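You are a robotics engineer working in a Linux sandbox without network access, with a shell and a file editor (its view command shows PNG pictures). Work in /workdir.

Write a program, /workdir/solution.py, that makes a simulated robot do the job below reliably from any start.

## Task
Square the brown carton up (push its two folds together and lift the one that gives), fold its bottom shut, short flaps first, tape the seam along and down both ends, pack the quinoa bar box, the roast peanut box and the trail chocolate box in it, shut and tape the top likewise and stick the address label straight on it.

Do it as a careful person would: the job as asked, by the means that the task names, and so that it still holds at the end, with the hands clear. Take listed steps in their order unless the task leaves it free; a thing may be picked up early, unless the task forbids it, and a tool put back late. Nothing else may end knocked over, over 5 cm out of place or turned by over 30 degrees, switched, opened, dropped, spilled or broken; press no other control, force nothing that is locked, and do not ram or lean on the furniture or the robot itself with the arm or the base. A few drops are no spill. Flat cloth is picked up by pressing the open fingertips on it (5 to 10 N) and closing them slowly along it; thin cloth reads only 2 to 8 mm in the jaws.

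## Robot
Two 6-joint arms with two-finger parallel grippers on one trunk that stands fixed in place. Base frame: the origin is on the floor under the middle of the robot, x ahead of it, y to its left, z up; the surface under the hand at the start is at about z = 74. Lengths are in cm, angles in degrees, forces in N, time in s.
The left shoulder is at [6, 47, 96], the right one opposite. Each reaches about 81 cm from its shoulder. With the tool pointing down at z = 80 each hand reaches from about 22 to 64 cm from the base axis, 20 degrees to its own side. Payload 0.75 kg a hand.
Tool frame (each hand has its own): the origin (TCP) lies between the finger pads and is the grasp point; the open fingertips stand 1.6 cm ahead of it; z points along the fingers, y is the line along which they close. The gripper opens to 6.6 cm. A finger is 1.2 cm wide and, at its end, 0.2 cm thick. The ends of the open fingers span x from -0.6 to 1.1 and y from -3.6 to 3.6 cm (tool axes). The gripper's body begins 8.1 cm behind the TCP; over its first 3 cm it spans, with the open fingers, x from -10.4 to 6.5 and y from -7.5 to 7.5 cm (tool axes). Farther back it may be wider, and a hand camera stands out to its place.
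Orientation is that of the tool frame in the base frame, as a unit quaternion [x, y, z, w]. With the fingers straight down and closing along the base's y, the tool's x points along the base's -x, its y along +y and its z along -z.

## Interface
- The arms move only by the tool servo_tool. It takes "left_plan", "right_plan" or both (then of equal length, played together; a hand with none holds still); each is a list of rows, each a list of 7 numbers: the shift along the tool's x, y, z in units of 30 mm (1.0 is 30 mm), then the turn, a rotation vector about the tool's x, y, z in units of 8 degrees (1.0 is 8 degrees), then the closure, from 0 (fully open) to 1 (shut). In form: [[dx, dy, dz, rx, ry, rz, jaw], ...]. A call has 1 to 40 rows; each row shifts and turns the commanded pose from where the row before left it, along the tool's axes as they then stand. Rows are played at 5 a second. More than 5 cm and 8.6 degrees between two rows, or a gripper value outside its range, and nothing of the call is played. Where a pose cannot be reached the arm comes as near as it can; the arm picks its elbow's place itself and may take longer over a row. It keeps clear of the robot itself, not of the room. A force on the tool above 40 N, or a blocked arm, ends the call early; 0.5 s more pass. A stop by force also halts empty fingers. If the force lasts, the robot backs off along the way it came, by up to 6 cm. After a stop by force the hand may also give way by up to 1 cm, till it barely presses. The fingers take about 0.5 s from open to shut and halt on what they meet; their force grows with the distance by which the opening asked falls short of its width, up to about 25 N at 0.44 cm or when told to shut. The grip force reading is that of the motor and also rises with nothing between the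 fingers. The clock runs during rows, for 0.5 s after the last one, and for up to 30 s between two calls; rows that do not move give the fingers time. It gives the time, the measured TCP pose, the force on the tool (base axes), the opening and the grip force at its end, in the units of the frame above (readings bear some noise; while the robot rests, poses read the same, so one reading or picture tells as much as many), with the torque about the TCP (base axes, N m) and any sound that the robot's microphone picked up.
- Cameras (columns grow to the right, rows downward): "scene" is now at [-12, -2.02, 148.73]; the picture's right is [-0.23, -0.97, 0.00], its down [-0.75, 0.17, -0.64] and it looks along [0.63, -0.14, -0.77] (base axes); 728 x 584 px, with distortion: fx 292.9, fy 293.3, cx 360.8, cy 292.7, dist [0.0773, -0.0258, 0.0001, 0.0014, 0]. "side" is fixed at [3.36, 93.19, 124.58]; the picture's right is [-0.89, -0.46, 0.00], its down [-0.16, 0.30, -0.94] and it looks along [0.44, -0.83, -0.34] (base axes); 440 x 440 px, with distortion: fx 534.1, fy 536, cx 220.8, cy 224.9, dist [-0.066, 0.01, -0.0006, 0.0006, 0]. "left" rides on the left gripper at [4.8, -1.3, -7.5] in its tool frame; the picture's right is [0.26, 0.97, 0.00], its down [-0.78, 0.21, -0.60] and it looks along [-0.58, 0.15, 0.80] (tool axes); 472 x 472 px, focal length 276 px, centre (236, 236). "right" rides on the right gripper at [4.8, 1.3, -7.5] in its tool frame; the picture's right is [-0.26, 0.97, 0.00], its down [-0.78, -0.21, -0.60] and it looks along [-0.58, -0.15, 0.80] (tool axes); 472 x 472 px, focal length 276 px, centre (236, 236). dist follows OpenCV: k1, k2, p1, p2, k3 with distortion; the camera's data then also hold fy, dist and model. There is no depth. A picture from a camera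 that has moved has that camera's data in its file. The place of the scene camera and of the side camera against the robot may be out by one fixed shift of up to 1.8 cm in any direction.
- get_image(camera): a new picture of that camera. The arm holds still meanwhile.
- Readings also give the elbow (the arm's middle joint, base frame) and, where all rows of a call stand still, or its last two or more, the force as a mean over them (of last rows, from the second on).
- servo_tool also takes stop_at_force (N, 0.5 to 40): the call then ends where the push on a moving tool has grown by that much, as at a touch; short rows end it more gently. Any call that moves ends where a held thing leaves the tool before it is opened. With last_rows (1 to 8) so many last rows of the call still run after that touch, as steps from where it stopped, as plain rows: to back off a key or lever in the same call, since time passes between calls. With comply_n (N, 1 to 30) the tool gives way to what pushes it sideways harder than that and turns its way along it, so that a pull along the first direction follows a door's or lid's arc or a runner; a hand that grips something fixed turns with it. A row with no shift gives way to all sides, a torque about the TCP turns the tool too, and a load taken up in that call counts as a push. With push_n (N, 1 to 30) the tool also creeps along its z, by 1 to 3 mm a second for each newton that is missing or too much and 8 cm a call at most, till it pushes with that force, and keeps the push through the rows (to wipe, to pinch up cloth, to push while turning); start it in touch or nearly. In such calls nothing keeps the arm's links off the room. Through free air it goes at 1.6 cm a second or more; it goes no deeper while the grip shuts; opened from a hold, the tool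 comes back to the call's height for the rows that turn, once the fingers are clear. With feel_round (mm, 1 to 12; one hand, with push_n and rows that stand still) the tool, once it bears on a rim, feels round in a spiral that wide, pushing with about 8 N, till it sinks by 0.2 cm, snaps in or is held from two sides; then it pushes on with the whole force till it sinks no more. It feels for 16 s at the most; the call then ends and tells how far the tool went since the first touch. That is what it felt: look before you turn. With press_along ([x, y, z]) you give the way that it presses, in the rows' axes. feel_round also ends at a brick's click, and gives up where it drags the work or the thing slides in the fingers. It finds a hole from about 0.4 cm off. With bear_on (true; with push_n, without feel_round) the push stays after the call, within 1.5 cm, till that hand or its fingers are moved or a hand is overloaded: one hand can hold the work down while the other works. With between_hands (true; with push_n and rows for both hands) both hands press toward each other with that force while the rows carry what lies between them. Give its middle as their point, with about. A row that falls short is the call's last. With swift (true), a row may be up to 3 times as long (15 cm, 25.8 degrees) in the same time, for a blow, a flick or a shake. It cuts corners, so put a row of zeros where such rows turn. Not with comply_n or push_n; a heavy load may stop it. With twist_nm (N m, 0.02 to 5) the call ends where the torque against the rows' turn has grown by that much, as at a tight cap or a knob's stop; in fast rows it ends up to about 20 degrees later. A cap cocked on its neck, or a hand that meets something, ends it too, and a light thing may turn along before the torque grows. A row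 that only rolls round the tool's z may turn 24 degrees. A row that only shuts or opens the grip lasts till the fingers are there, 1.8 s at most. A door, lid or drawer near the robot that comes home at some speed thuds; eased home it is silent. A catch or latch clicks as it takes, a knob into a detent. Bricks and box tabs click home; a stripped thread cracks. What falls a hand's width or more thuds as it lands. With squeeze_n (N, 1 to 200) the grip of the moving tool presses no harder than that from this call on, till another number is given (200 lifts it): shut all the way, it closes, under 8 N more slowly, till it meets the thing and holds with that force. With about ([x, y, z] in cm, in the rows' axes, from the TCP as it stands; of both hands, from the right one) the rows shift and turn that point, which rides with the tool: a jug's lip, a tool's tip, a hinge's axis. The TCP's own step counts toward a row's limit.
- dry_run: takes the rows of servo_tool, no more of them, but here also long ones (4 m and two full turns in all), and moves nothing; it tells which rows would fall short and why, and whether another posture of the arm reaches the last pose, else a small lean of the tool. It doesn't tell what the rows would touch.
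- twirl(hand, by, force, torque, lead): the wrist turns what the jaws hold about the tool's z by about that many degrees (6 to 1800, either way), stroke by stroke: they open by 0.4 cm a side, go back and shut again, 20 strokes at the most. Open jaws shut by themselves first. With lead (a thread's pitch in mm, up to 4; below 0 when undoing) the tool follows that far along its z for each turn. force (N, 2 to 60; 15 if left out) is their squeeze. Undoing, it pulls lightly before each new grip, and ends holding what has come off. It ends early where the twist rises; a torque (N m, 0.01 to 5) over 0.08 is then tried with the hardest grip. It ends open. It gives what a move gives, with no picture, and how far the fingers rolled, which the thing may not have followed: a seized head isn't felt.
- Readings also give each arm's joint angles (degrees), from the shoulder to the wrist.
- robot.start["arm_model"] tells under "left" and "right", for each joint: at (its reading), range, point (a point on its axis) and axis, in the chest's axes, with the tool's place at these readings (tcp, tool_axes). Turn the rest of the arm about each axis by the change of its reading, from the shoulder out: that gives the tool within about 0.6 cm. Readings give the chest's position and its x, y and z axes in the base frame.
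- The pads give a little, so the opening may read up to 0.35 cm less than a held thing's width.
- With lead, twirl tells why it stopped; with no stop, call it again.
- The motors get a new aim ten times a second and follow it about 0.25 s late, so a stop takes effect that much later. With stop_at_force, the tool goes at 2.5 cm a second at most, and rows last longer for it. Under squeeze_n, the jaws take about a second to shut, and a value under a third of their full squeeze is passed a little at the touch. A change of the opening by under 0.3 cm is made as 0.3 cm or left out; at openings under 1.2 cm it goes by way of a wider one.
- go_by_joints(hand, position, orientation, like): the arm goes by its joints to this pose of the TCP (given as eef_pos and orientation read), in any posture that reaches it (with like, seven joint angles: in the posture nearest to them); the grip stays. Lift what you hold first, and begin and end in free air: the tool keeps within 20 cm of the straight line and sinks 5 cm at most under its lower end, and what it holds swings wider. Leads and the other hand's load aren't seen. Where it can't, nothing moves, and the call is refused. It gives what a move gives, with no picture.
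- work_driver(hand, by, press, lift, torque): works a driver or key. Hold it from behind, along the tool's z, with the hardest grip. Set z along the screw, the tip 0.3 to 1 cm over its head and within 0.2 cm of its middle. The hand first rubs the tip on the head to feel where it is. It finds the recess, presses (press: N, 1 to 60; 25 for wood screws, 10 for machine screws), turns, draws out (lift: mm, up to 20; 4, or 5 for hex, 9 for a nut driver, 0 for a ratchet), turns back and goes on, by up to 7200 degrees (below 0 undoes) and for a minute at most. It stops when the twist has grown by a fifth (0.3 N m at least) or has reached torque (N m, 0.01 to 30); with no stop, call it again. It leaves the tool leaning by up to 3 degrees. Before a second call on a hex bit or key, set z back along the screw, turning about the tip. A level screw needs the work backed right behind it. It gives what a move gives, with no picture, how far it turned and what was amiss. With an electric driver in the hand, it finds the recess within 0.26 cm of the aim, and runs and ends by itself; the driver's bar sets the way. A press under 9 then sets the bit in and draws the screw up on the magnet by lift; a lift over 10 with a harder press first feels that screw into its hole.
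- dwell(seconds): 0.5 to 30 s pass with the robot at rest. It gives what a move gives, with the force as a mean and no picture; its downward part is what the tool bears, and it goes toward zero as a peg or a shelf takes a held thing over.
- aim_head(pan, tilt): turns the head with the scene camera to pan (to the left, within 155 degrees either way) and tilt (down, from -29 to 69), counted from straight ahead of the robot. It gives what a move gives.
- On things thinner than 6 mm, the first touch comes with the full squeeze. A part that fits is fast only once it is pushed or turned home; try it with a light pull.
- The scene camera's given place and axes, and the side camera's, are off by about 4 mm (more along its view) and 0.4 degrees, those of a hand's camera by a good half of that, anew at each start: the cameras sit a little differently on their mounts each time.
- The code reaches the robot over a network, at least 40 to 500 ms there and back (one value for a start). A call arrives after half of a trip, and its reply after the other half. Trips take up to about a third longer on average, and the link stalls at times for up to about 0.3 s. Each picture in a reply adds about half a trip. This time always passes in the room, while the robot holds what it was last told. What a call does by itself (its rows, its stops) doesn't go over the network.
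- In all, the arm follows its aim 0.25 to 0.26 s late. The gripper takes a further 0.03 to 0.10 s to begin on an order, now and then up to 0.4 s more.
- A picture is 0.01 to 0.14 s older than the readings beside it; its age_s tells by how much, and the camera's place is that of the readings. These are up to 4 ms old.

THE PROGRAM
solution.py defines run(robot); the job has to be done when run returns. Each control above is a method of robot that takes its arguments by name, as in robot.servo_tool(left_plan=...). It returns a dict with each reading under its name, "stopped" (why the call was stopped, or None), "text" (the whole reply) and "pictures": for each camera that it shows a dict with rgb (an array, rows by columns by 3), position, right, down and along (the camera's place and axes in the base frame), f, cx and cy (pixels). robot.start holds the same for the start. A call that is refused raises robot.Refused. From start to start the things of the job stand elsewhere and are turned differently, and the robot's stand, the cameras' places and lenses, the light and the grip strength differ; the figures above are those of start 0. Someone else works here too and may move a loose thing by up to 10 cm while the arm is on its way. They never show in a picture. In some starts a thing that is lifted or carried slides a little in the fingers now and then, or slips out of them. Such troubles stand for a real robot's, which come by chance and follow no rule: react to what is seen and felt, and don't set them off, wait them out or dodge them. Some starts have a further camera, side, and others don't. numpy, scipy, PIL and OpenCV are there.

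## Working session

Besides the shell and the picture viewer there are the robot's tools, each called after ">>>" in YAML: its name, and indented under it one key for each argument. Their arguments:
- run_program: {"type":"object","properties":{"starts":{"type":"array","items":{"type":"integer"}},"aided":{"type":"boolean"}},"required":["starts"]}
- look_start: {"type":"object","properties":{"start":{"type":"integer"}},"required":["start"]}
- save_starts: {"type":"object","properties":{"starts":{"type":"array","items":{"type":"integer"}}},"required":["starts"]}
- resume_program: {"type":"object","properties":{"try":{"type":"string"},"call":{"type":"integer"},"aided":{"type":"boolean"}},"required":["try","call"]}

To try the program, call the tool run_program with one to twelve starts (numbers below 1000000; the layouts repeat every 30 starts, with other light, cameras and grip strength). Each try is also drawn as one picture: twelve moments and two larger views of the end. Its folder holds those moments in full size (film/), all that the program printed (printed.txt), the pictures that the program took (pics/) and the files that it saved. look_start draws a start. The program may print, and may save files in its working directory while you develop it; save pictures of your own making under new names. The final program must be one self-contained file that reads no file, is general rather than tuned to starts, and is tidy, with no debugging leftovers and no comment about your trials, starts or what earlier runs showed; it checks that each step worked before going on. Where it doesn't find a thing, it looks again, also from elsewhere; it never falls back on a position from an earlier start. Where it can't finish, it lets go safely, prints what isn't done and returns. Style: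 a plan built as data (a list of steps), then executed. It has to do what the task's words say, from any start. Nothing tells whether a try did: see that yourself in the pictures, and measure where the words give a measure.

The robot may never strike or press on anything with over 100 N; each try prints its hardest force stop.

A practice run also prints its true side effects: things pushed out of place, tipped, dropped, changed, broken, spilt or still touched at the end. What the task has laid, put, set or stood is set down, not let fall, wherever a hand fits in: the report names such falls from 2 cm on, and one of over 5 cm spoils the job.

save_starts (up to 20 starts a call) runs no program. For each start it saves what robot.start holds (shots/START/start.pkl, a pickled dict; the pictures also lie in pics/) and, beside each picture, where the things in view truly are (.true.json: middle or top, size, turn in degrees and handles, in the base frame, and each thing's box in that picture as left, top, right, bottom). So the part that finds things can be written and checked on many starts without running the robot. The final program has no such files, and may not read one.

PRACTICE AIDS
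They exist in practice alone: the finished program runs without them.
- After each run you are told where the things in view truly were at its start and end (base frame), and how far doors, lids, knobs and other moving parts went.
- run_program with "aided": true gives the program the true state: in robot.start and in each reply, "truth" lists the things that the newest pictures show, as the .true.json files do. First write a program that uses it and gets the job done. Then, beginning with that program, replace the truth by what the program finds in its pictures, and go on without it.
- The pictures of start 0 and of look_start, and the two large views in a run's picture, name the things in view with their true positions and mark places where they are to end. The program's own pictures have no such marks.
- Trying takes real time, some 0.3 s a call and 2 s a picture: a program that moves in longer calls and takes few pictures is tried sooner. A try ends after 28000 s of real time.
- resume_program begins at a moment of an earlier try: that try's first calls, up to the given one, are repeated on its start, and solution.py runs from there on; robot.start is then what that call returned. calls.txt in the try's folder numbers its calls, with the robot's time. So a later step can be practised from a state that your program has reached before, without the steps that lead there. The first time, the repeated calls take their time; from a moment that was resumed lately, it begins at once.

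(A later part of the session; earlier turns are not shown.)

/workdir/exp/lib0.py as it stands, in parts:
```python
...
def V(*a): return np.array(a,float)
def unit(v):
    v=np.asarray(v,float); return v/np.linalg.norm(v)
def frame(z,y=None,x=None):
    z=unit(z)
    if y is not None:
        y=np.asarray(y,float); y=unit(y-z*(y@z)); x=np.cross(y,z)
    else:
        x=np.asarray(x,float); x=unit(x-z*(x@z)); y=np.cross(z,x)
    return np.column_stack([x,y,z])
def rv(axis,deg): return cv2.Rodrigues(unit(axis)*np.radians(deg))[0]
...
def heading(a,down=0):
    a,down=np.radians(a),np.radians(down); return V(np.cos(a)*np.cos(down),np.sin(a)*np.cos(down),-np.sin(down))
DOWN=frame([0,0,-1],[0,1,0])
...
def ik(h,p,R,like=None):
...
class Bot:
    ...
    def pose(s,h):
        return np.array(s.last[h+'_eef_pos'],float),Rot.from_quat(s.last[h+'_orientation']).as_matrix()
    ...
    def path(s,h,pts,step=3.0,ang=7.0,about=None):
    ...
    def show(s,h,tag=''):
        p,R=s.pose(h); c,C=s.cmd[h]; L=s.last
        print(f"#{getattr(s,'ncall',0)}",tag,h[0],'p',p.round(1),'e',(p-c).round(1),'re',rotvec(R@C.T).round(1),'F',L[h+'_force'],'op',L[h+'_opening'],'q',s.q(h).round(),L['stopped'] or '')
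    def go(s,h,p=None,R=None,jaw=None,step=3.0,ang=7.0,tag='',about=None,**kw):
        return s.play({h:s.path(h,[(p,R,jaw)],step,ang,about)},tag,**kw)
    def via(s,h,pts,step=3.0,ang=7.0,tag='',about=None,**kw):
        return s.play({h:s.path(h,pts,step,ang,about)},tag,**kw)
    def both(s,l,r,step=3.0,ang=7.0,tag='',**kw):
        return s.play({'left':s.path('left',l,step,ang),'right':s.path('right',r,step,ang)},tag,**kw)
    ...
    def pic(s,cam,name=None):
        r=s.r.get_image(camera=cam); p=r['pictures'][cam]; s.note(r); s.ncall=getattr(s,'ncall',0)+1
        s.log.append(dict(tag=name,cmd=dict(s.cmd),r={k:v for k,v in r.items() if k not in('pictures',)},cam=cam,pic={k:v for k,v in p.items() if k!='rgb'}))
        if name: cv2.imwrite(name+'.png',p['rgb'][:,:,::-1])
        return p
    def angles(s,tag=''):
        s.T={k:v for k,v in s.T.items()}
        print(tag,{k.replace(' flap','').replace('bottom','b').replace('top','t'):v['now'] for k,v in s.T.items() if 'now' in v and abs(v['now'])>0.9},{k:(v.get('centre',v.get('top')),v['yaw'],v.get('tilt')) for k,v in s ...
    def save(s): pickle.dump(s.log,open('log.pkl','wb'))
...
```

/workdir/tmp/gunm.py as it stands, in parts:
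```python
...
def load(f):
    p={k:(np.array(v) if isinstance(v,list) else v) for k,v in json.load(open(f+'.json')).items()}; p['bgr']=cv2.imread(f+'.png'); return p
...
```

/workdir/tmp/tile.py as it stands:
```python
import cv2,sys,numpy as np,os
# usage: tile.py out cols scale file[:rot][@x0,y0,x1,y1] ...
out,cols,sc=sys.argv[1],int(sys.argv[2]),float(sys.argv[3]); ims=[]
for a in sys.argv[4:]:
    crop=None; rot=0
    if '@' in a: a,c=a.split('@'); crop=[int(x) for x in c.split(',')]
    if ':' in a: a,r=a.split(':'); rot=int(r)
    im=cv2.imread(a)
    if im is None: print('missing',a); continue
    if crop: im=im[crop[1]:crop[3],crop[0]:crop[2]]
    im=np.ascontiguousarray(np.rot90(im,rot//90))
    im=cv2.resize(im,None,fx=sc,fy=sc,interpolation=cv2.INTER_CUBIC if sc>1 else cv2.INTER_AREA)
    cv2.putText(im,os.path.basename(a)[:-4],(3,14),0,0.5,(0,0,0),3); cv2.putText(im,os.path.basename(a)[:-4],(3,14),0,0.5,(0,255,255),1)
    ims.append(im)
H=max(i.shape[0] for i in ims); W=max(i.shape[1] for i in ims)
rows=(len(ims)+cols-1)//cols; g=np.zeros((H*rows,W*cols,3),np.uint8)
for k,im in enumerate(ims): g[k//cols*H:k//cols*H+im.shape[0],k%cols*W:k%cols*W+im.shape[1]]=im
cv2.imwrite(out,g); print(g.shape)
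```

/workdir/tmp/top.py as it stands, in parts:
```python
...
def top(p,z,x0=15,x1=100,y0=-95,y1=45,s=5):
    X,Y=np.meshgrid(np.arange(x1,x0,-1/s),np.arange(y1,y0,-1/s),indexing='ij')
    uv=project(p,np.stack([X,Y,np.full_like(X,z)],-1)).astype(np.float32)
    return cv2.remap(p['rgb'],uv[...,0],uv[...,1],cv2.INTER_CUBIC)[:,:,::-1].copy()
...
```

```bash
cd /workdir; cat > tmp/plat.py <<'E'
import sys; sys.path.insert(0,'/workdir/exp'); sys.path.insert(0,'/workdir/tmp')
from lib0 import *
from top import top
for st in range(12):
    d=pickle.load(open(f'/workdir/shots/{st}/start.pkl','rb')); p=d['pictures']['scene']
    im=top(p,74,15,60,-40,45,10).astype(float); dark=(im.max(-1)-im.min(-1)<25)
    col=im[:,350:600].mean(1); g=np.abs(np.diff(cv2.GaussianBlur(col,(1,5),0),axis=0)).sum(1); xs=60-np.arange(len(g))/10-.05
    sat=np.median(im[:,350:600,2]-im[:,350:600,0],1); ok=(xs>19)&(xs<25); plat=xs[ok][np.diff(sat)[ok].argmin()]
    row=np.median(im[:,350:600,1],1); ok=(xs>25)&(xs<36); edge=xs[ok][np.diff(row)[ok].argmin()]
    r=im[int((60-edge-8)*10):int((60-edge-2)*10),:,1].mean(0); ys=45-np.arange(len(r)-1)/10; ok=(ys>20); left=ys[ok][np.diff(r)[ok].argmax()]
    print(st,'edge',round(edge,1),'left',round(left,1),'plat',round(plat,1),p['position'])
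d=pickle.load(open(f'/workdir/shots/3/start.pkl','rb')); p=d['pictures']['side']
for uv in((230,415),(400,272)):
    r=unit(p['along']+p['right']*(uv[0]-p['cx'])/p['f']+p['down']*(uv[1]-p['cy'])/p['f'])
    print([(z,(p['position']+r*(z-p['position'][2])/r[2]).round(1)) for z in(78,81,84)])
print([(z,-12+(22+12)*(148.5-z)/74.5) for z in(78,81,84)])
E
python3 tmp/plat.py; python3 tmp/tile.py tmp/a.png 1 0.6 runs/008_start3/film.png
```

```text
0 edge 26.6 left 24.9 plat 21.2 [-12.    -2.02 148.73]
1 edge 32.1 left 25.5 plat 21.4 [-11.22  -1.04 149.61]
2 edge 33.8 left 34.3 plat 23.3 [-11.2   -1.19 149.67]
3 edge 33.8 left 36.6 plat 23.7 [-13.06  -1.89 147.52]
4 edge 34.2 left 35.5 plat 24.0 [-12.76   0.91 147.65]
5 edge 28.2 left 26.4 plat 23.2 [-14.06  -3.34 147.12]
6 edge 27.7 left 26.0 plat 22.7 [-12.98  -1.48 147.51]
7 edge 32.4 left 36.1 plat 21.7 [-12.23  -2.47 148.58]
8 edge 31.8 left 35.5 plat 21.2 [-10.8    0.15 150.26]
9 edge 29.0 left 26.0 plat 24.6 [-13.7   -3.18 147.34]
10 edge 32.1 left 34.1 plat 21.6 [-12.    -1.06 148.51]
11 edge 32.4 left 37.1 plat 22.0 [-11.98  -1.65 148.66]
[(78, array([21.8, 13.6, 78. ])), (81, array([19.5, 16.3, 81. ])), (84, array([17.2, 19.1, 84. ]))]
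[(78, array([ 23.3, -32.4,  78. ])), (81, array([ 20.9, -26.1,  81. ])), (84, array([ 18.5, -19.8,  84. ]))]
[(78, 20.174496644295303), (81, 18.80536912751678), (84, 17.436241610738254)]
(600, 768, 3)
```

View /workdir/tmp/a.png

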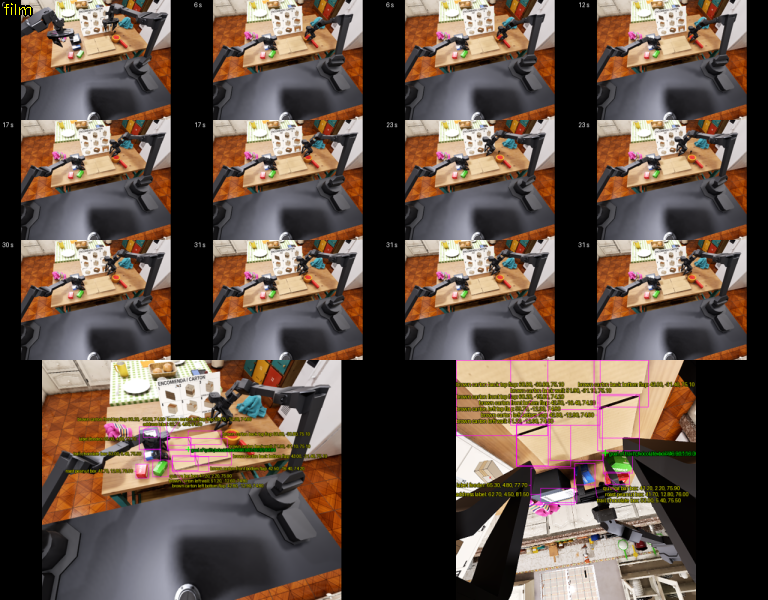

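```bash
cd /workdir; cat > exp/e5.py <<'E'
def park(b,x0,y0):
    for k,name in enumerate(('roast peanut box','quinoa bar box','trail chocolate box')):
        t=b.T[name]; c=V(*t['centre']); yaw=(t['yaw']+135)%180-135
        for tilt in(0,10,20,30):
            R=frame(heading(yaw,90-tilt),heading(yaw+90)); q,d=ik('left',c,R)
            if d<59: break
        p=c+Z*.3; R2=rv(Z,-90-yaw)@R; p2=V(x0+5+9.5*k,y0-8,p[2]+.2)
        b.via('left',[(p+Z*12-R[:,2]*3,R,0),(p+Z*4,R,0)]); b.go('left',p,step=1); b.go('left',jaw=1,squeeze_n=10); b.via('left',[(p+Z*9-R[:,2]*3,R,1),(p2+Z*8,R2,1),(p2+Z*2,R2,1)]); b.go('left',p2,step=.7); b.go('left',jaw=0); b.go('left',p2+Z*12)
def run(robot):
    b=Bot(robot); b.quiet=True; x0,y0=32.5,36
    robot.aim_head(pan=-8,tilt=50); b.ncall=1
    park(b,x0,y0)
    c=b.T['brown carton']; a=heading(c['yaw']); o=V(*c['centre'][:2],74)-11*a
    R=frame(-Z,-a); p=o+a*18.5+Z*2.8
    b.via('right',[(p+Z*10,R,0),(p+Z*2,R,0)]); b.go('right',p-Z*.5,step=.5)
    o2=V(x0+9.5,y0-36,74); b.go('right',o2-Y*18.5+Z*2.3,DOWN,step=1.5); b.go('right',o2-Y*18.5+Z*14); b.pic('scene','d'); b.angles()
    c=b.T['brown carton']; a=heading(c['yaw']); n=np.cross(Z,a); o=V(*c['centre'][:2],74)-11*a
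    RL=frame(heading(c['yaw'],55),x=-Z); RR=frame(heading(c['yaw']+180,60),x=-Z)
    TL=V(-.3,0,1.6); TR=V(-.3,0,1.6)
    L=lambda p:(p-RL@TL,RL,0); R=lambda p:(p-RR@TR,RR,0)
    pl=o-a*.3; pr=o+a*38.3
    b.both([L(pl+Z*12),L(pl+Z*3)],[R(pr+Z*12),R(pr+Z*3)]); b.quiet=False
    b.go('left',*L(pl-Z),step=.3,stop_at_force=4)
    b.go('right',*R(pr-Z),step=.3,stop_at_force=4)
    zr=(b.pose('right')[0]+RR@TR)[2]; print('tip z',zr); b.pic('right','r0'); b.pic('left','l0')
    pr[2]=zr+.15
    b.go('right',*R(pr)); b.go('right',*R(pr-a*2.6),step=.3); b.pic('right','r1'); b.angles()
    C=o+a*21.5+Z*(zr-74)
    for k,(th,rad) in enumerate([(5,14.1),(12,14.1),(25,13.7),(45,13.5),(70,13.3),(90,13.3),(100,13.3)]):
        b.go('right',*R(C+rad*(a*np.cos(np.radians(th))+Z*np.sin(np.radians(th)))),step=.7); b.pic('scene',f's{k}'); print(b.T['left wall']['now'],b.T['brown carton']['centre'])
    b.go('right',b.cmd['right'][0]+a*6,step=1); b.pic('scene','s7'); b.angles()
    robot.dwell(seconds=5); b.pic('scene','s8'); b.angles()
    b.save()
E
sed -i "s/L\['stopped'\] or ''/(L['stopped'] or '')[:14]+(L['stopped'] or '')[30:75]/" exp/lib0.py
cat exp/lib0.py exp/e5.py > solution.py
```

```text
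(no output)
```

>>> run_program:
  starts: [3]
  aided: true

```text
start 3: the program ran to its end; ended at 86 s after 53 calls; force stops 1, the hardest at 52 N; side effects: none; picture: runs/009_start3/film.png
truly, at the start (base frame, cm): brown carton middle [51.4, -16.3, 74.2], turned -88.0 degrees; quinoa bar box middle [41.2, 2.2, 75.9], turned -38.0 degrees; brown carton inside top [46.9, -16.4, 81.8], turned -88.0 degrees; roast peanut box middle [41.7, 12.8, 76.0], turned -13.0 degrees; trail chocolate box middle [53.0, 5.4, 75.5], turned -83.0 degrees; address label middle [62.7, 4.5, 81.5], turned -84.0 degrees; brown carton back wall middle [51.9, -31.2, 75.1], turned to 178.0 degrees (shut 90.0, open 0.0); brown carton back bottom flap middle [43.0, -31.5, 75.1], turned to 0.0 degrees (shut 90.0, open 0.0); brown carton right bottom flap middle [43.5, -35.0, 74.4], turned to -0.0 degrees (shut 90.0, open 0.0); brown carton back top flap middle [60.7, -31.0, 75.1], turned to 0.0 degrees (shut 90.0, open 0.0); red tape gun middle [51.3, -49.6, 76.9], turned 15.0 degrees; brown carton front bottom flap middle [42.5, -16.5, 74.2], turned to 0.0 degrees (shut 90.0, open 0.0); brown carton left wall middle [51.3, -12.8, 74.8], turned to 2.0 degrees (shut 90.0, open 0.0); brown carton left bottom flap middle [42.8, -13.0, 74.8], turned to 0.0 degrees (shut 90.0, open 0.0); brown carton front top flap middle [60.3, -16.0, 74.2], turned to 0.0 degrees (shut 90.0, open 0.0); brown carton left top flap middle [59.8, -12.5, 74.8], turned to 0.0 degrees (shut 90.0, open 0.0)
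truly, at the end (base frame, cm): brown carton middle [44.7, -11.0, 74.2], turned -96.0 degrees; quinoa bar box middle [47.2, 27.9, 75.9], turned -92.0 degrees; brown carton inside top [40.3, -10.5, 81.8], turned -96.0 degrees; roast peanut box middle [41.1, 10.2, 76.0], turned -13.0 degrees; trail chocolate box middle [53.0, 5.4, 75.5], turned -83.0 degrees; address label middle [62.7, 4.5, 81.5], turned -84.0 degrees; brown carton left wall middle [45.1, -7.5, 74.8], turned to 2.0 degrees (shut 90.0, open 0.0); brown carton left bottom flap middle [36.7, -6.6, 74.8], turned to 0.0 degrees (shut 90.0, open 0.0); brown carton left top flap middle [53.5, -8.4, 74.8], turned to 0.0 degrees (shut 90.0, open 0.0); brown carton back wall middle [43.1, -25.9, 75.1], turned to 178.0 degrees (shut 90.0, open 0.0); brown carton front bottom flap middle [35.9, -10.0, 74.2], turned to 0.0 degrees (shut 90.0, open 0.0); brown carton front top flap middle [53.5, -12.0, 74.2], turned to 0.0 degrees (shut 90.0, open 0.0); brown carton back top flap middle [51.9, -26.9, 75.1], turned to 0.0 degrees (shut 90.0, open 0.0); brown carton back bottom flap middle [34.2, -24.9, 75.1], turned to 0.0 degrees (shut 90.0, open 0.0); brown carton right bottom flap middle [34.2, -28.5, 74.4], turned to -0.0 degrees (shut 90.0, open 0.0); label feeder middle [65.3, 4.8, 77.7], turned -84.0 degrees
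truly, parts that move: brown carton back wall turns from 90 (shut) to 0 (open) degrees: 178 at the start, 178 to 178 on the way, 178 at the end; brown carton back bottom flap turns from 90 (shut) to 0 (open) degrees: 0 at the start, 0 to 0 on the way, 0 at the end; brown carton right bottom flap turns from 90 (shut) to 0 (open) degrees: -0 at the start, -0 to -0 on the way, -0 at the end; brown carton back top flap turns from 90 (shut) to 0 (open) degrees: 0 at the start, 0 to 0 on the way, 0 at the end; brown carton front bottom flap turns from 90 (shut) to 0 (open) degrees: 0 at the start, 0 to 0 on the way, 0 at the end; brown carton left wall turns from 90 (shut) to 0 (open) degrees: 2 at the start, 2 to 2 on the way, 2 at the end; brown carton left bottom flap turns from 90 (shut) to 0 (open) degrees: 0 at the start, 0 to 0 on the way, 0 at the end; brown carton front top flap turns from 90 (shut) to 0 (open) degrees: 0 at the start, 0 to 0 on the way, 0 at the end
2 
 {'back wall': 178.0, 'left wall': 2.0} {'brown carton': ([44.4, -12.3, 74.2], -95.0, 0), 'inside': ([39.9, -11.9, 81.8], -95.0, None)}
#29  l p [45.5  0.3 76.8] e [0.  0.2 2.7] re [ 0.4 -0.8 -1.2] F [0.2, 0.2, -0.5] op 6.58 q [ 41.  55.  66.  40.  45. -81.] stopped in rowthe force on the tool changed by as much as w
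#30  r p [ 42.3 -40.4  75.7] e [0.4 0.1 1.5] re [ 0.2 -0.9 -0.1] F [-2.7, -0.5, 6.2] op 6.6 q [  -6.   30.  120.   50.   41. -132.] stopped in row: the force on the tool changed by as much as
tip z 74.4843593539449
#33  r p [ 42.2 -40.4  75.8] e [ 0.3  0.1 -0.1] re [ 0.3 -0.5  0.2] F [2.2, 1.7, 1.5] op 6.6 q [  -6.   30.  119.   49.   42. -132.] 
#34  r p [ 42.2 -38.   75.8] e [ 0.  -0.1 -0.1] re [0.1 0.2 0.3] F [0.3, -0.6, 1.9] op 6.6 q [  -2.   30.  119.   50.   41. -129.] 
 {'back wall': 178.0, 'left wall': 2.0, 'right wall': 2.0} {'brown carton': ([44.7, -11.0, 74.2], -96.0, 0), 'inside': ([40.3, -10.6, 81.8], -96.0, None)}
#36  r p [ 42.1 -37.9  76.4] e [-0.1 -0.1 -0.6] re [-0.   0.8 -0.1] F [1.8, 0.0, -3.2] op 6.6 q [  -1.   29.  119.   49.   41. -126.] 
2.0 [44.7, -11.0, 74.2]
#38  r p [ 42.2 -37.6  78.1] e [ 0.  -0.1 -0.5] re [-0.   0.6 -0.1] F [2.7, -0.9, -3.7] op 6.6 q [  -1.   26.  119.   47.   43. -123.] 
2.0 [44.7, -11.0, 74.2]
#40  r p [ 42.  -36.4  80.8] e [-0.3 -0.2 -0.7] re [-0.1  1.2  0. ] F [-0.1, 0.2, -2.8] op 6.6 q [   1.   22.  119.   44.   46. -117.] 
2.0 [44.7, -11.0, 74.2]
#42  r p [ 42.2 -33.5  84.4] e [-0.3 -0.2 -0.9] re [-0.3  1.2  0.1] F [-0.5, -0.3, -2.8] op 6.6 q [   6.   17.  117.   41.   48. -108.] 
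2.0 [44.7, -11.0, 74.2]
#44  r p [ 42.7 -28.7  87.2] e [-0.3 -0.3 -1. ] re [-0.5  1.3  0. ] F [-0.7, 0.5, -2.8] op 6.6 q [ 13.  16. 113.  38.  50. -96.] 
2.0 [44.7, -11.0, 74.2]
#46  r p [ 43.3 -24.2  89. ] e [-0.1 -0.3 -0.1] re [-0.4  0.2  0.2] F [-3.6, -1.7, -0.4] op 6.6 q [ 20.  16. 108.  37.  49. -88.] 
2.0 [44.7, -11.0, 74.2]
#48  r p [ 43.4 -21.8  88.7] e [-0.2 -0.3 -0.1] re [-0.4  0.4  0.2] F [-3.3, -1.6, 1.1] op 6.6 q [ 23.  18. 106.  36.  48. -85.] 
2.0 [44.7, -11.0, 74.2]
#50  r p [ 43.4 -27.7  88.2] e [ 0.3 -0.2 -0.7] re [-0.6  0.5  0.2] F [4.4, 1.9, -1.7] op 6.6 q [ 15.  15. 111.  37.  50. -94.] 
 {'back wall': 178.0, 'left wall': 2.0, 'right wall': 2.0} {'brown carton': ([44.7, -11.0, 74.2], -96.0, 0), 'inside': ([40.3, -10.5, 81.8], -96.0, None)}
 {'back wall': 178.0, 'left wall': 2.0, 'right wall': 2.0} {'brown carton': ([44.7, -11.0, 74.2], -96.0, 0), 'inside': ([40.3, -10.5, 81.8], -96.0, None)}
```

```bash
cd /workdir; ls; ls exp tmp runs; cat exp/lib0.py; cat exp/e5.py
```

```text
exp
pics
runs
shots
solution.py
src
start0
tmp
exp:
e1.py
e2.py
e3.py
e4.py
e5.py
lib0.py

runs:
002_start3
003_start3
004_start3
004_start4
005_start3
006_start3
007_start3
008_start3
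009_start3

tmp:
a.png
b.png
cal.py
gunm.py
m.py
m0.png
m1.png
plat.py
sag.py
tile.py
top.py
import numpy as np, cv2, time, pickle
from scipy.spatial.transform import Rotation as Rot
np.set_printoptions(precision=2, suppress=True, linewidth=170)
X,Y,Z=np.eye(3)
def V(*a): return np.array(a,float)
def unit(v):
    v=np.asarray(v,float); return v/np.linalg.norm(v)
def frame(z,y=None,x=None):
    z=unit(z)
    if y is not None:
        y=np.asarray(y,float); y=unit(y-z*(y@z)); x=np.cross(y,z)
    else:
        x=np.asarray(x,float); x=unit(x-z*(x@z)); y=np.cross(z,x)
    return np.column_stack([x,y,z])
def rv(axis,deg): return cv2.Rodrigues(unit(axis)*np.radians(deg))[0]
def rotvec(R): return np.degrees(Rot.from_matrix(R).as_rotvec())
def heading(a,down=0):
    a,down=np.radians(a),np.radians(down); return V(np.cos(a)*np.cos(down),np.sin(a)*np.cos(down),-np.sin(down))
DOWN=frame([0,0,-1],[0,1,0])
T0=np.array([[0,0,1.],[0,1,0],[-1,0,0]]); MIR=np.diag([1.,-1,1])
L1=np.hypot(5.955,30); A1=np.degrees(np.arctan2(5.955,30)); L2=30.; L3=19.97; SH=V(6,-47,96)
LO=V(-175,-104,14,-175,-105,-175); HI=V(175,70,178,175,126,175)
def fk(h,q,full=False):
    A=rv(Z,q[0]); e=SH+A@rv(Y,q[1]+A1)@Z*L1; B=A@rv(Y,q[1]+q[2]-90); w=e+B@X*L2
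    C=B@rv(X,q[3]); D=C@rv(Y,q[4]); R=D@rv(X,q[5])@T0; p=w+R[:,2]*L3
    ax=np.array([Z,A@Y,A@Y,B@X,C@Y,D@X]); pt=np.array([SH,SH,e,w,w,w])
    if h=='left': p=MIR@p; R=MIR@R@MIR; ax=-ax@MIR; pt=pt@MIR
    return (p,R,ax,pt) if full else (p,R)
def ik(h,p,R,like=None):
    if h=='left': p=MIR@p; R=MIR@R@MIR
    w=p-R[:,2]*L3-SH; r=np.hypot(w[0],w[1]); d=np.linalg.norm(w)
    q0=np.degrees(np.arctan2(w[1],w[0])); dd=min(d,L1+L2-1e-6)
    bend=180-np.degrees(np.arccos((L1**2+L2**2-dd*dd)/(2*L1*L2)))
    q1=np.degrees(np.arctan2(r,w[2])-np.arccos((L1**2+dd*dd-L2**2)/(2*L1*dd)))-A1; q2=bend+A1
    W=(rv(Z,q0)@rv(Y,q1+q2-90)).T@R@T0.T
    b=np.degrees(np.arccos(np.clip(W[0,0],-1,1))); a=np.degrees(np.arctan2(W[1,0],-W[2,0])); c=np.degrees(np.arctan2(W[0,1],W[0,2]))
    wrap=lambda x:(x+180)%360-180
    s=[V(q0,q1,q2,a,b,c),V(q0,q1,q2,wrap(a+180),-b,wrap(c+180))]
    if like is None: return s[0],d
    return min(s,key=lambda q:np.abs(q-like).sum()),d
def jac(h,q):
    p,R,ax,pt=fk(h,q,True); return np.vstack([np.cross(ax,p-pt).T,ax.T])
def project(p,P):
    d=np.asarray(P,float)-p['position']; z=d@p['along']; x=d@p['right']/z; y=d@p['down']/z
    if 'dist' in p:
        k1,k2,p1,p2,k3=p['dist']; r=x*x+y*y; g=1+k1*r+k2*r*r+k3*r**3
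        x,y=x*g+2*p1*x*y+p2*(r+2*x*x),y*g+p1*(r+2*y*y)+2*p2*x*y
    return np.stack([p['f']*x+p['cx'],p.get('fy',p['f'])*y+p['cy']],-1)
HANDS=('left','right')
class Bot:
    def __init__(s,robot,cmd=None):
        s.r=robot; s.last=robot.start; s.cmd={}; s.jaw={}; s.log=[]; s.T={}; s.quiet=False
        for h in HANDS:
            s.cmd[h]=s.pose(h); s.jaw[h]=0. if s.last[h+'_opening']>6.3 else 1.
        if cmd: s.cmd.update(cmd)
        s.note(s.last)
    def note(s,r):
        for t in r.get('truth',[]): s.T[t['name'].replace('brown carton ','')]=t
    def q(s,h): return np.delete(s.last[h+'_joint angles'],2)
    def pose(s,h):
        return np.array(s.last[h+'_eef_pos'],float),Rot.from_quat(s.last[h+'_orientation']).as_matrix()
    def sync(s,h): s.cmd[h]=s.pose(h)
    def path(s,h,pts,step=3.0,ang=7.0,about=None):
        p,R=s.cmd[h]; jaw=s.jaw[h]; out=[]; a=V(0,0,0) if about is None else V(*about)
        for (q,Q,j) in pts:
            q=p if q is None else np.asarray(q,float); Q=R if Q is None else Q; j=jaw if j is None else j
            w=rotvec(R.T@Q); k=max(1,int(np.ceil(max(np.linalg.norm(q-p)/step,np.linalg.norm(w)/ang))))
            for i in range(1,k+1):
                S=R@cv2.Rodrigues(np.radians(w)*i/k)[0]; c=(p+R@a)*(1-i/k)+(q+Q@a)*i/k
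                out.append((c-S@a,S,j))
            p,R,jaw=q,Q,j
        return out
    def play(s,paths,tag='',**kw):
        n=max(len(v) for v in paths.values())
        paths={h:v+[v[-1]]*(n-len(v)) for h,v in paths.items()}
        for h,v in paths.items():
            q=s.q(h)
            for i,(p,R,j) in enumerate(v):
                q2,d=ik(h,p,R,q)
                if d>60.4 or (q2<LO).any() or (q2>HI).any() or (i and np.abs(q2-q).max()>40): print('!! ik',tag,h,i,'/',n,'d',round(d,1),q2); break
                q=q2
        for i in range(0,n,40):
            plans={}
            for h,v in paths.items():
                p,R=s.cmd[h]; rows=[]
                for (q,Q,j) in v[i:i+40]:
                    rows.append([float(x) for x in (*(R.T@(q-p)/3),*(rotvec(R.T@Q)/8),j)]); p,R=q,Q
                plans[h+'_plan']=rows; s.cmd[h]=(p,R); s.jaw[h]=j
            s.last=s.r.servo_tool(**plans,**kw); s.note(s.last); s.ncall=getattr(s,'ncall',0)+1
            s.log.append(dict(tag=tag,cmd=dict(s.cmd),r={k:v for k,v in s.last.items() if k not in('pictures',)}))
            if s.last['stopped']: break
        if not s.quiet or s.last['stopped']:
            for h in paths: s.show(h,tag)
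        if s.last['stopped']:
            for h in paths: s.sync(h)
        return s.last
    def show(s,h,tag=''):
        p,R=s.pose(h); c,C=s.cmd[h]; L=s.last
        print(f"#{getattr(s,'ncall',0)}",tag,h[0],'p',p.round(1),'e',(p-c).round(1),'re',rotvec(R@C.T).round(1),'F',L[h+'_force'],'op',L[h+'_opening'],'q',s.q(h).round(),(L['stopped'] or '')[:14]+(L['stopped'] or '')[30:75])
    def go(s,h,p=None,R=None,jaw=None,step=3.0,ang=7.0,tag='',about=None,**kw):
        return s.play({h:s.path(h,[(p,R,jaw)],step,ang,about)},tag,**kw)
    def via(s,h,pts,step=3.0,ang=7.0,tag='',about=None,**kw):
        return s.play({h:s.path(h,pts,step,ang,about)},tag,**kw)
    def both(s,l,r,step=3.0,ang=7.0,tag='',**kw):
        return s.play({'left':s.path('left',l,step,ang),'right':s.path('right',r,step,ang)},tag,**kw)
    def joints(s,h,p,R,like=None,tag='joints'):
        kw={} if like is None else dict(like=[float(x) for x in np.insert(like,2,0)])
        s.last=s.r.go_by_joints(hand=h,position=[float(x) for x in p],orientation=[float(x) for x in Rot.from_matrix(R).as_quat()],**kw); s.ncall=getattr(s,'ncall',0)+1
        s.cmd[h]=(V(*p),R); s.show(h,tag)
    def pic(s,cam,name=None):
        r=s.r.get_image(camera=cam); p=r['pictures'][cam]; s.note(r); s.ncall=getattr(s,'ncall',0)+1
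        s.log.append(dict(tag=name,cmd=dict(s.cmd),r={k:v for k,v in r.items() if k not in('pictures',)},cam=cam,pic={k:v for k,v in p.items() if k!='rgb'}))
        if name: cv2.imwrite(name+'.png',p['rgb'][:,:,::-1])
        return p
    def angles(s,tag=''):
        s.T={k:v for k,v in s.T.items()}
        print(tag,{k.replace(' flap','').replace('bottom','b').replace('top','t'):v['now'] for k,v in s.T.items() if 'now' in v and abs(v['now'])>0.9},{k:(v.get('centre',v.get('top')),v['yaw'],v.get('tilt')) for k,v in s.T.items() if k in('brown carton','inside')})
    def save(s): pickle.dump(s.log,open('log.pkl','wb'))
def extra(r): return [l for l in r['text'].split('\n') if not l.startswith(('left','right','chest','head','time','stop'))]
def gun_in_tool(al):
    s,c=np.sin(np.radians(al)),np.cos(np.radians(al))
    return np.array([[-c,0,-s],[0,1,0],[s,0,-c]])   # columns: u,v,w in tool axes
def park(b,x0,y0):
    for k,name in enumerate(('roast peanut box','quinoa bar box','trail chocolate box')):
        t=b.T[name]; c=V(*t['centre']); yaw=(t['yaw']+135)%180-135
        for tilt in(0,10,20,30):
            R=frame(heading(yaw,90-tilt),heading(yaw+90)); q,d=ik('left',c,R)
            if d<59: break
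        p=c+Z*.3; R2=rv(Z,-90-yaw)@R; p2=V(x0+5+9.5*k,y0-8,p[2]+.2)
        b.via('left',[(p+Z*12-R[:,2]*3,R,0),(p+Z*4,R,0)]); b.go('left',p,step=1); b.go('left',jaw=1,squeeze_n=10); b.via('left',[(p+Z*9-R[:,2]*3,R,1),(p2+Z*8,R2,1),(p2+Z*2,R2,1)]); b.go('left',p2,step=.7); b.go('left',jaw=0); b.go('left',p2+Z*12)
def run(robot):
    b=Bot(robot); b.quiet=True; x0,y0=32.5,36
    robot.aim_head(pan=-8,tilt=50); b.ncall=1
    park(b,x0,y0)
    c=b.T['brown carton']; a=heading(c['yaw']); o=V(*c['centre'][:2],74)-11*a
    R=frame(-Z,-a); p=o+a*18.5+Z*2.8
    b.via('right',[(p+Z*10,R,0),(p+Z*2,R,0)]); b.go('right',p-Z*.5,step=.5)
    o2=V(x0+9.5,y0-36,74); b.go('right',o2-Y*18.5+Z*2.3,DOWN,step=1.5); b.go('right',o2-Y*18.5+Z*14); b.pic('scene','d'); b.angles()
    c=b.T['brown carton']; a=heading(c['yaw']); n=np.cross(Z,a); o=V(*c['centre'][:2],74)-11*a
    RL=frame(heading(c['yaw'],55),x=-Z); RR=frame(heading(c['yaw']+180,60),x=-Z)
    TL=V(-.3,0,1.6); TR=V(-.3,0,1.6)
    L=lambda p:(p-RL@TL,RL,0); R=lambda p:(p-RR@TR,RR,0)
    pl=o-a*.3; pr=o+a*38.3
    b.both([L(pl+Z*12),L(pl+Z*3)],[R(pr+Z*12),R(pr+Z*3)]); b.quiet=False
    b.go('left',*L(pl-Z),step=.3,stop_at_force=4)
    b.go('right',*R(pr-Z),step=.3,stop_at_force=4)
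    zr=(b.pose('right')[0]+RR@TR)[2]; print('tip z',zr); b.pic('right','r0'); b.pic('left','l0')
    pr[2]=zr+.15
    b.go('right',*R(pr)); b.go('right',*R(pr-a*2.6),step=.3); b.pic('right','r1'); b.angles()
    C=o+a*21.5+Z*(zr-74)
    for k,(th,rad) in enumerate([(5,14.1),(12,14.1),(25,13.7),(45,13.5),(70,13.3),(90,13.3),(100,13.3)]):
        b.go('right',*R(C+rad*(a*np.cos(np.radians(th))+Z*np.sin(np.radians(th)))),step=.7); b.pic('scene',f's{k}'); print(b.T['left wall']['now'],b.T['brown carton']['centre'])
    b.go('right',b.cmd['right'][0]+a*6,step=1); b.pic('scene','s7'); b.angles()
    robot.dwell(seconds=5); b.pic('scene','s8'); b.angles()
    b.save()
```

```bash
cd /workdir; head -c 7000 runs/009_start3/printed.txt; ls runs/009_start3
```

```text
#17  l p [53.3  5.3 82.3] e [ 0.3 -0.1  6.5] re [-1.2  0.8  3.1] F [-4.3, 3.0, 7.6] op 6.41 q [ 37.  57.  45.  17.  64. -48.] stopped in rowthe force on the tool passed its limit at 52 
 {'back wall': 178.0, 'left wall': 2.0} {'brown carton': ([44.4, -12.3, 74.2], -95.0, 0), 'inside': ([39.9, -11.9, 81.8], -95.0, None)}
#29  l p [45.5  0.3 76.8] e [0.  0.2 2.7] re [ 0.4 -0.8 -1.2] F [0.2, 0.2, -0.5] op 6.58 q [ 41.  55.  66.  40.  45. -81.] stopped in rowthe force on the tool changed by as much as w
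#30  r p [ 42.3 -40.4  75.7] e [0.4 0.1 1.5] re [ 0.2 -0.9 -0.1] F [-2.7, -0.5, 6.2] op 6.6 q [  -6.   30.  120.   50.   41. -132.] stopped in row: the force on the tool changed by as much as
tip z 74.4843593539449
#33  r p [ 42.2 -40.4  75.8] e [ 0.3  0.1 -0.1] re [ 0.3 -0.5  0.2] F [2.2, 1.7, 1.5] op 6.6 q [  -6.   30.  119.   49.   42. -132.] 
#34  r p [ 42.2 -38.   75.8] e [ 0.  -0.1 -0.1] re [0.1 0.2 0.3] F [0.3, -0.6, 1.9] op 6.6 q [  -2.   30.  119.   50.   41. -129.] 
 {'back wall': 178.0, 'left wall': 2.0, 'right wall': 2.0} {'brown carton': ([44.7, -11.0, 74.2], -96.0, 0), 'inside': ([40.3, -10.6, 81.8], -96.0, None)}
#36  r p [ 42.1 -37.9  76.4] e [-0.1 -0.1 -0.6] re [-0.   0.8 -0.1] F [1.8, 0.0, -3.2] op 6.6 q [  -1.   29.  119.   49.   41. -126.] 
2.0 [44.7, -11.0, 74.2]
#38  r p [ 42.2 -37.6  78.1] e [ 0.  -0.1 -0.5] re [-0.   0.6 -0.1] F [2.7, -0.9, -3.7] op 6.6 q [  -1.   26.  119.   47.   43. -123.] 
2.0 [44.7, -11.0, 74.2]
#40  r p [ 42.  -36.4  80.8] e [-0.3 -0.2 -0.7] re [-0.1  1.2  0. ] F [-0.1, 0.2, -2.8] op 6.6 q [   1.   22.  119.   44.   46. -117.] 
2.0 [44.7, -11.0, 74.2]
#42  r p [ 42.2 -33.5  84.4] e [-0.3 -0.2 -0.9] re [-0.3  1.2  0.1] F [-0.5, -0.3, -2.8] op 6.6 q [   6.   17.  117.   41.   48. -108.] 
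2.0 [44.7, -11.0, 74.2]
#44  r p [ 42.7 -28.7  87.2] e [-0.3 -0.3 -1. ] re [-0.5  1.3  0. ] F [-0.7, 0.5, -2.8] op 6.6 q [ 13.  16. 113.  38.  50. -96.] 
2.0 [44.7, -11.0, 74.2]
#46  r p [ 43.3 -24.2  89. ] e [-0.1 -0.3 -0.1] re [-0.4  0.2  0.2] F [-3.6, -1.7, -0.4] op 6.6 q [ 20.  16. 108.  37.  49. -88.] 
2.0 [44.7, -11.0, 74.2]
#48  r p [ 43.4 -21.8  88.7] e [-0.2 -0.3 -0.1] re [-0.4  0.4  0.2] F [-3.3, -1.6, 1.1] op 6.6 q [ 23.  18. 106.  36.  48. -85.] 
2.0 [44.7, -11.0, 74.2]
#50  r p [ 43.4 -27.7  88.2] e [ 0.3 -0.2 -0.7] re [-0.6  0.5  0.2] F [4.4, 1.9, -1.7] op 6.6 q [ 15.  15. 111.  37.  50. -94.] 
 {'back wall': 178.0, 'left wall': 2.0, 'right wall': 2.0} {'brown carton': ([44.7, -11.0, 74.2], -96.0, 0), 'inside': ([40.3, -10.5, 81.8], -96.0, None)}
 {'back wall': 178.0, 'left wall': 2.0, 'right wall': 2.0} {'brown carton': ([44.7, -11.0, 74.2], -96.0, 0), 'inside': ([40.3, -10.5, 81.8], -96.0, None)}
calls.txt
d.png
film
film.png
l0.png
log.pkl
pics
printed.txt
r0.png
r1.png
s0.png
s1.png
s2.png
s3.png
s4.png
s5.png
s6.png
s7.png
s8.png
solution.py
```

```bash
cd /workdir; R=runs/009_start3; python3 tmp/tile.py tmp/a.png 2 1 $R/d.png $R/s0.png $R/l0.png:180 $R/r1.png:180; cat $R/calls.txt | head -40; ls src; cat shots/3/pics/000_scene.true.json | head -c 5000
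```

```text
(1168, 1456, 3)
1 1.2 s aim_head
2 4.1 s servo_tool
3 5.6 s servo_tool
4 10.6 s servo_tool
5 14.5 s servo_tool
6 15.7 s servo_tool
7 16.9 s servo_tool
8 18.2 s servo_tool
9 21.4 s servo_tool
10 22.8 s servo_tool
11 24.7 s servo_tool
12 28.3 s servo_tool
13 29.4 s servo_tool
14 30.4 s servo_tool
15 31.8 s servo_tool
16 34.7 s servo_tool
17 35.8 s servo_tool
18 39.5 s servo_tool
19 42.5 s servo_tool
20 43.6 s servo_tool
21 44.8 s servo_tool
22 46.2 s servo_tool
23 48.3 s servo_tool
24 49.9 s servo_tool
25 52.0 s servo_tool
26 53.4 s servo_tool
27 53.5 s get_image
28 57.3 s servo_tool
29 59.3 s servo_tool
30 62.6 s servo_tool
31 62.6 s get_image
32 62.8 s get_image
33 63.6 s servo_tool
34 65.9 s servo_tool
35 66.0 s get_image
36 67.0 s servo_tool
37 67.1 s get_image
38 68.3 s servo_tool
39 68.4 s get_image
40 70.0 s servo_tool
{"time_s": 0.0, "things": [{"name": "brown carton", "centre": [51.4, -16.3, 74.2], "size": [22.0, 10.1, 0.4], "yaw": -88.0, "tilt": 0, "foot_top_z": [74.0, 74.3]}, {"name": "quinoa bar box", "centre": [41.2, 2.2, 75.9], "size": [9.0, 4.8, 3.8], "yaw": -38.0, "tilt": 0, "foot_top_z": [74.0, 77.8], "box": [269, 243, 306, 284]}, {"name": "brown carton inside", "top": [46.9, -16.4, 81.8], "size": [20.8, 13.8], "yaw": -88.0}, {"name": "roast peanut box", "centre": [41.7, 12.8, 76.0], "size": [7.5, 5.2, 4.0], "yaw": -13.0, "tilt": 0, "foot_top_z": [74.0, 78.0], "box": [228, 253, 259, 287]}, {"name": "trail chocolate box", "centre": [53.0, 5.4, 75.5], "size": [10.0, 4.5, 3.0], "yaw": -83.0, "tilt": 0, "foot_top_z": [74.0, 77.0], "box": [248, 216, 292, 245]}, {"name": "address label", "centre": [62.7, 4.5, 81.5], "size": [7.6, 11.4, 0.0], "yaw": -84.0, "tilt": 0, "foot_top_z": [81.4, 81.6], "box": [253, 169, 284, 206]}, {"name": "brown carton back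 wall", "centre": [51.9, -31.2, 75.1], "moves": "turns", "axis": [-1.0, -0.03, 0.0], "pivot": [52.2, -42.2, 74.9], "now": 178.0, "shut_open": [90.0, 0.0], "box": [362, 190, 451, 234]}, {"name": "brown carton back bottom flap", "centre": [43.0, -31.5, 75.1], "handles": [[40.1, -35.2, 75.1]], "moves": "turns", "axis": [0.03, -1.0, 0.0], "pivot": [46.8, -31.4, 75.1], "now": 0.0, "shut_open": [90.0, 0.0], "box": [373, 217, 461, 255]}, {"name": "brown carton right bottom flap", "centre": [43.5, -35.0, 74.4], "handles": [[40.4, -32.7, 74.4]], "moves": "turns", "axis": [-0.03, 1.0, -0.03], "pivot": [47.3, -34.9, 74.4], "now": -0.0, "shut_open": [90.0, 0.0]}, {"name": "brown carton back top flap", "centre": [60.7, -31.0, 75.1], "handles": [[63.7, -30.9, 75.1]], "moves": "turns", "axis": [-0.03, 1.0, 0.0], "pivot": [56.9, -31.1, 75.1], "now": 0.0, "shut_open": [90.0, 0.0], "box": [356, 172, 435, 205]}, {"name": "red tape gun", "centre": [51.3, -49.6, 76.9], "size": [30.7, 12.5, 5.8], "yaw": 15.0, "tilt": 0, "foot_top_z": [74.0, 79.8], "handles": [[42.7, -53.8, 76.9]], "box": [439, 148, 521, 236]}, {"name": "brown carton front bottom flap", "centre": [42.5, -16.5, 74.2], "handles": [[39.4, -13.1, 74.2]], "moves": "turns", "axis": [-0.03, 1.0, 0.0], "pivot": [46.3, -16.4, 74.2], "now": 0.0, "shut_open": [90.0, 0.0], "box": [318, 234, 405, 270]}, {"name": "brown carton left wall", "centre": [51.3, -12.8, 74.8], "moves": "turns", "axis": [-1.0, -0.03, 0.0], "pivot": [51.5, -20.2, 74.9], "now": 2.0, "shut_open": [90.0, 0.0], "box": [309, 207, 372, 245]}, {"name": "brown carton left bottom flap", "centre": [42.8, -13.0, 74.8], "handles": [[39.9, -15.5, 74.9]], "moves": "turns", "axis": [0.03, -1.0, 0.03], "pivot": [46.6, -12.9, 74.8], "now": 0.0, "shut_open": [90.0, 0.0], "box": [317,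 232, 379, 268]}, {"name": "brown carton front top flap", "centre": [60.3, -16.0, 74.2], "handles": [[63.3, -15.9, 74.2]], "moves": "turns", "axis": [0.03, -1.0, 0.0], "pivot": [56.5, -16.1, 74.2], "now": 0.0, "shut_open": [90.0, 0.0], "box": [305, 189, 362, 212]}, {"name": "brown carton left top flap", "centre": [59.8, -12.5, 74.8], "handles": [[62.8, -12.4, 74.8]], "moves": "turns", "axis": [-0.03, 1.0, -0.03], "pivot": [56.0, -12.6, 74.8], "now": 0.0, "shut_open": [90.0, 0.0], "box": [305, 188, 361, 218]}]}
```

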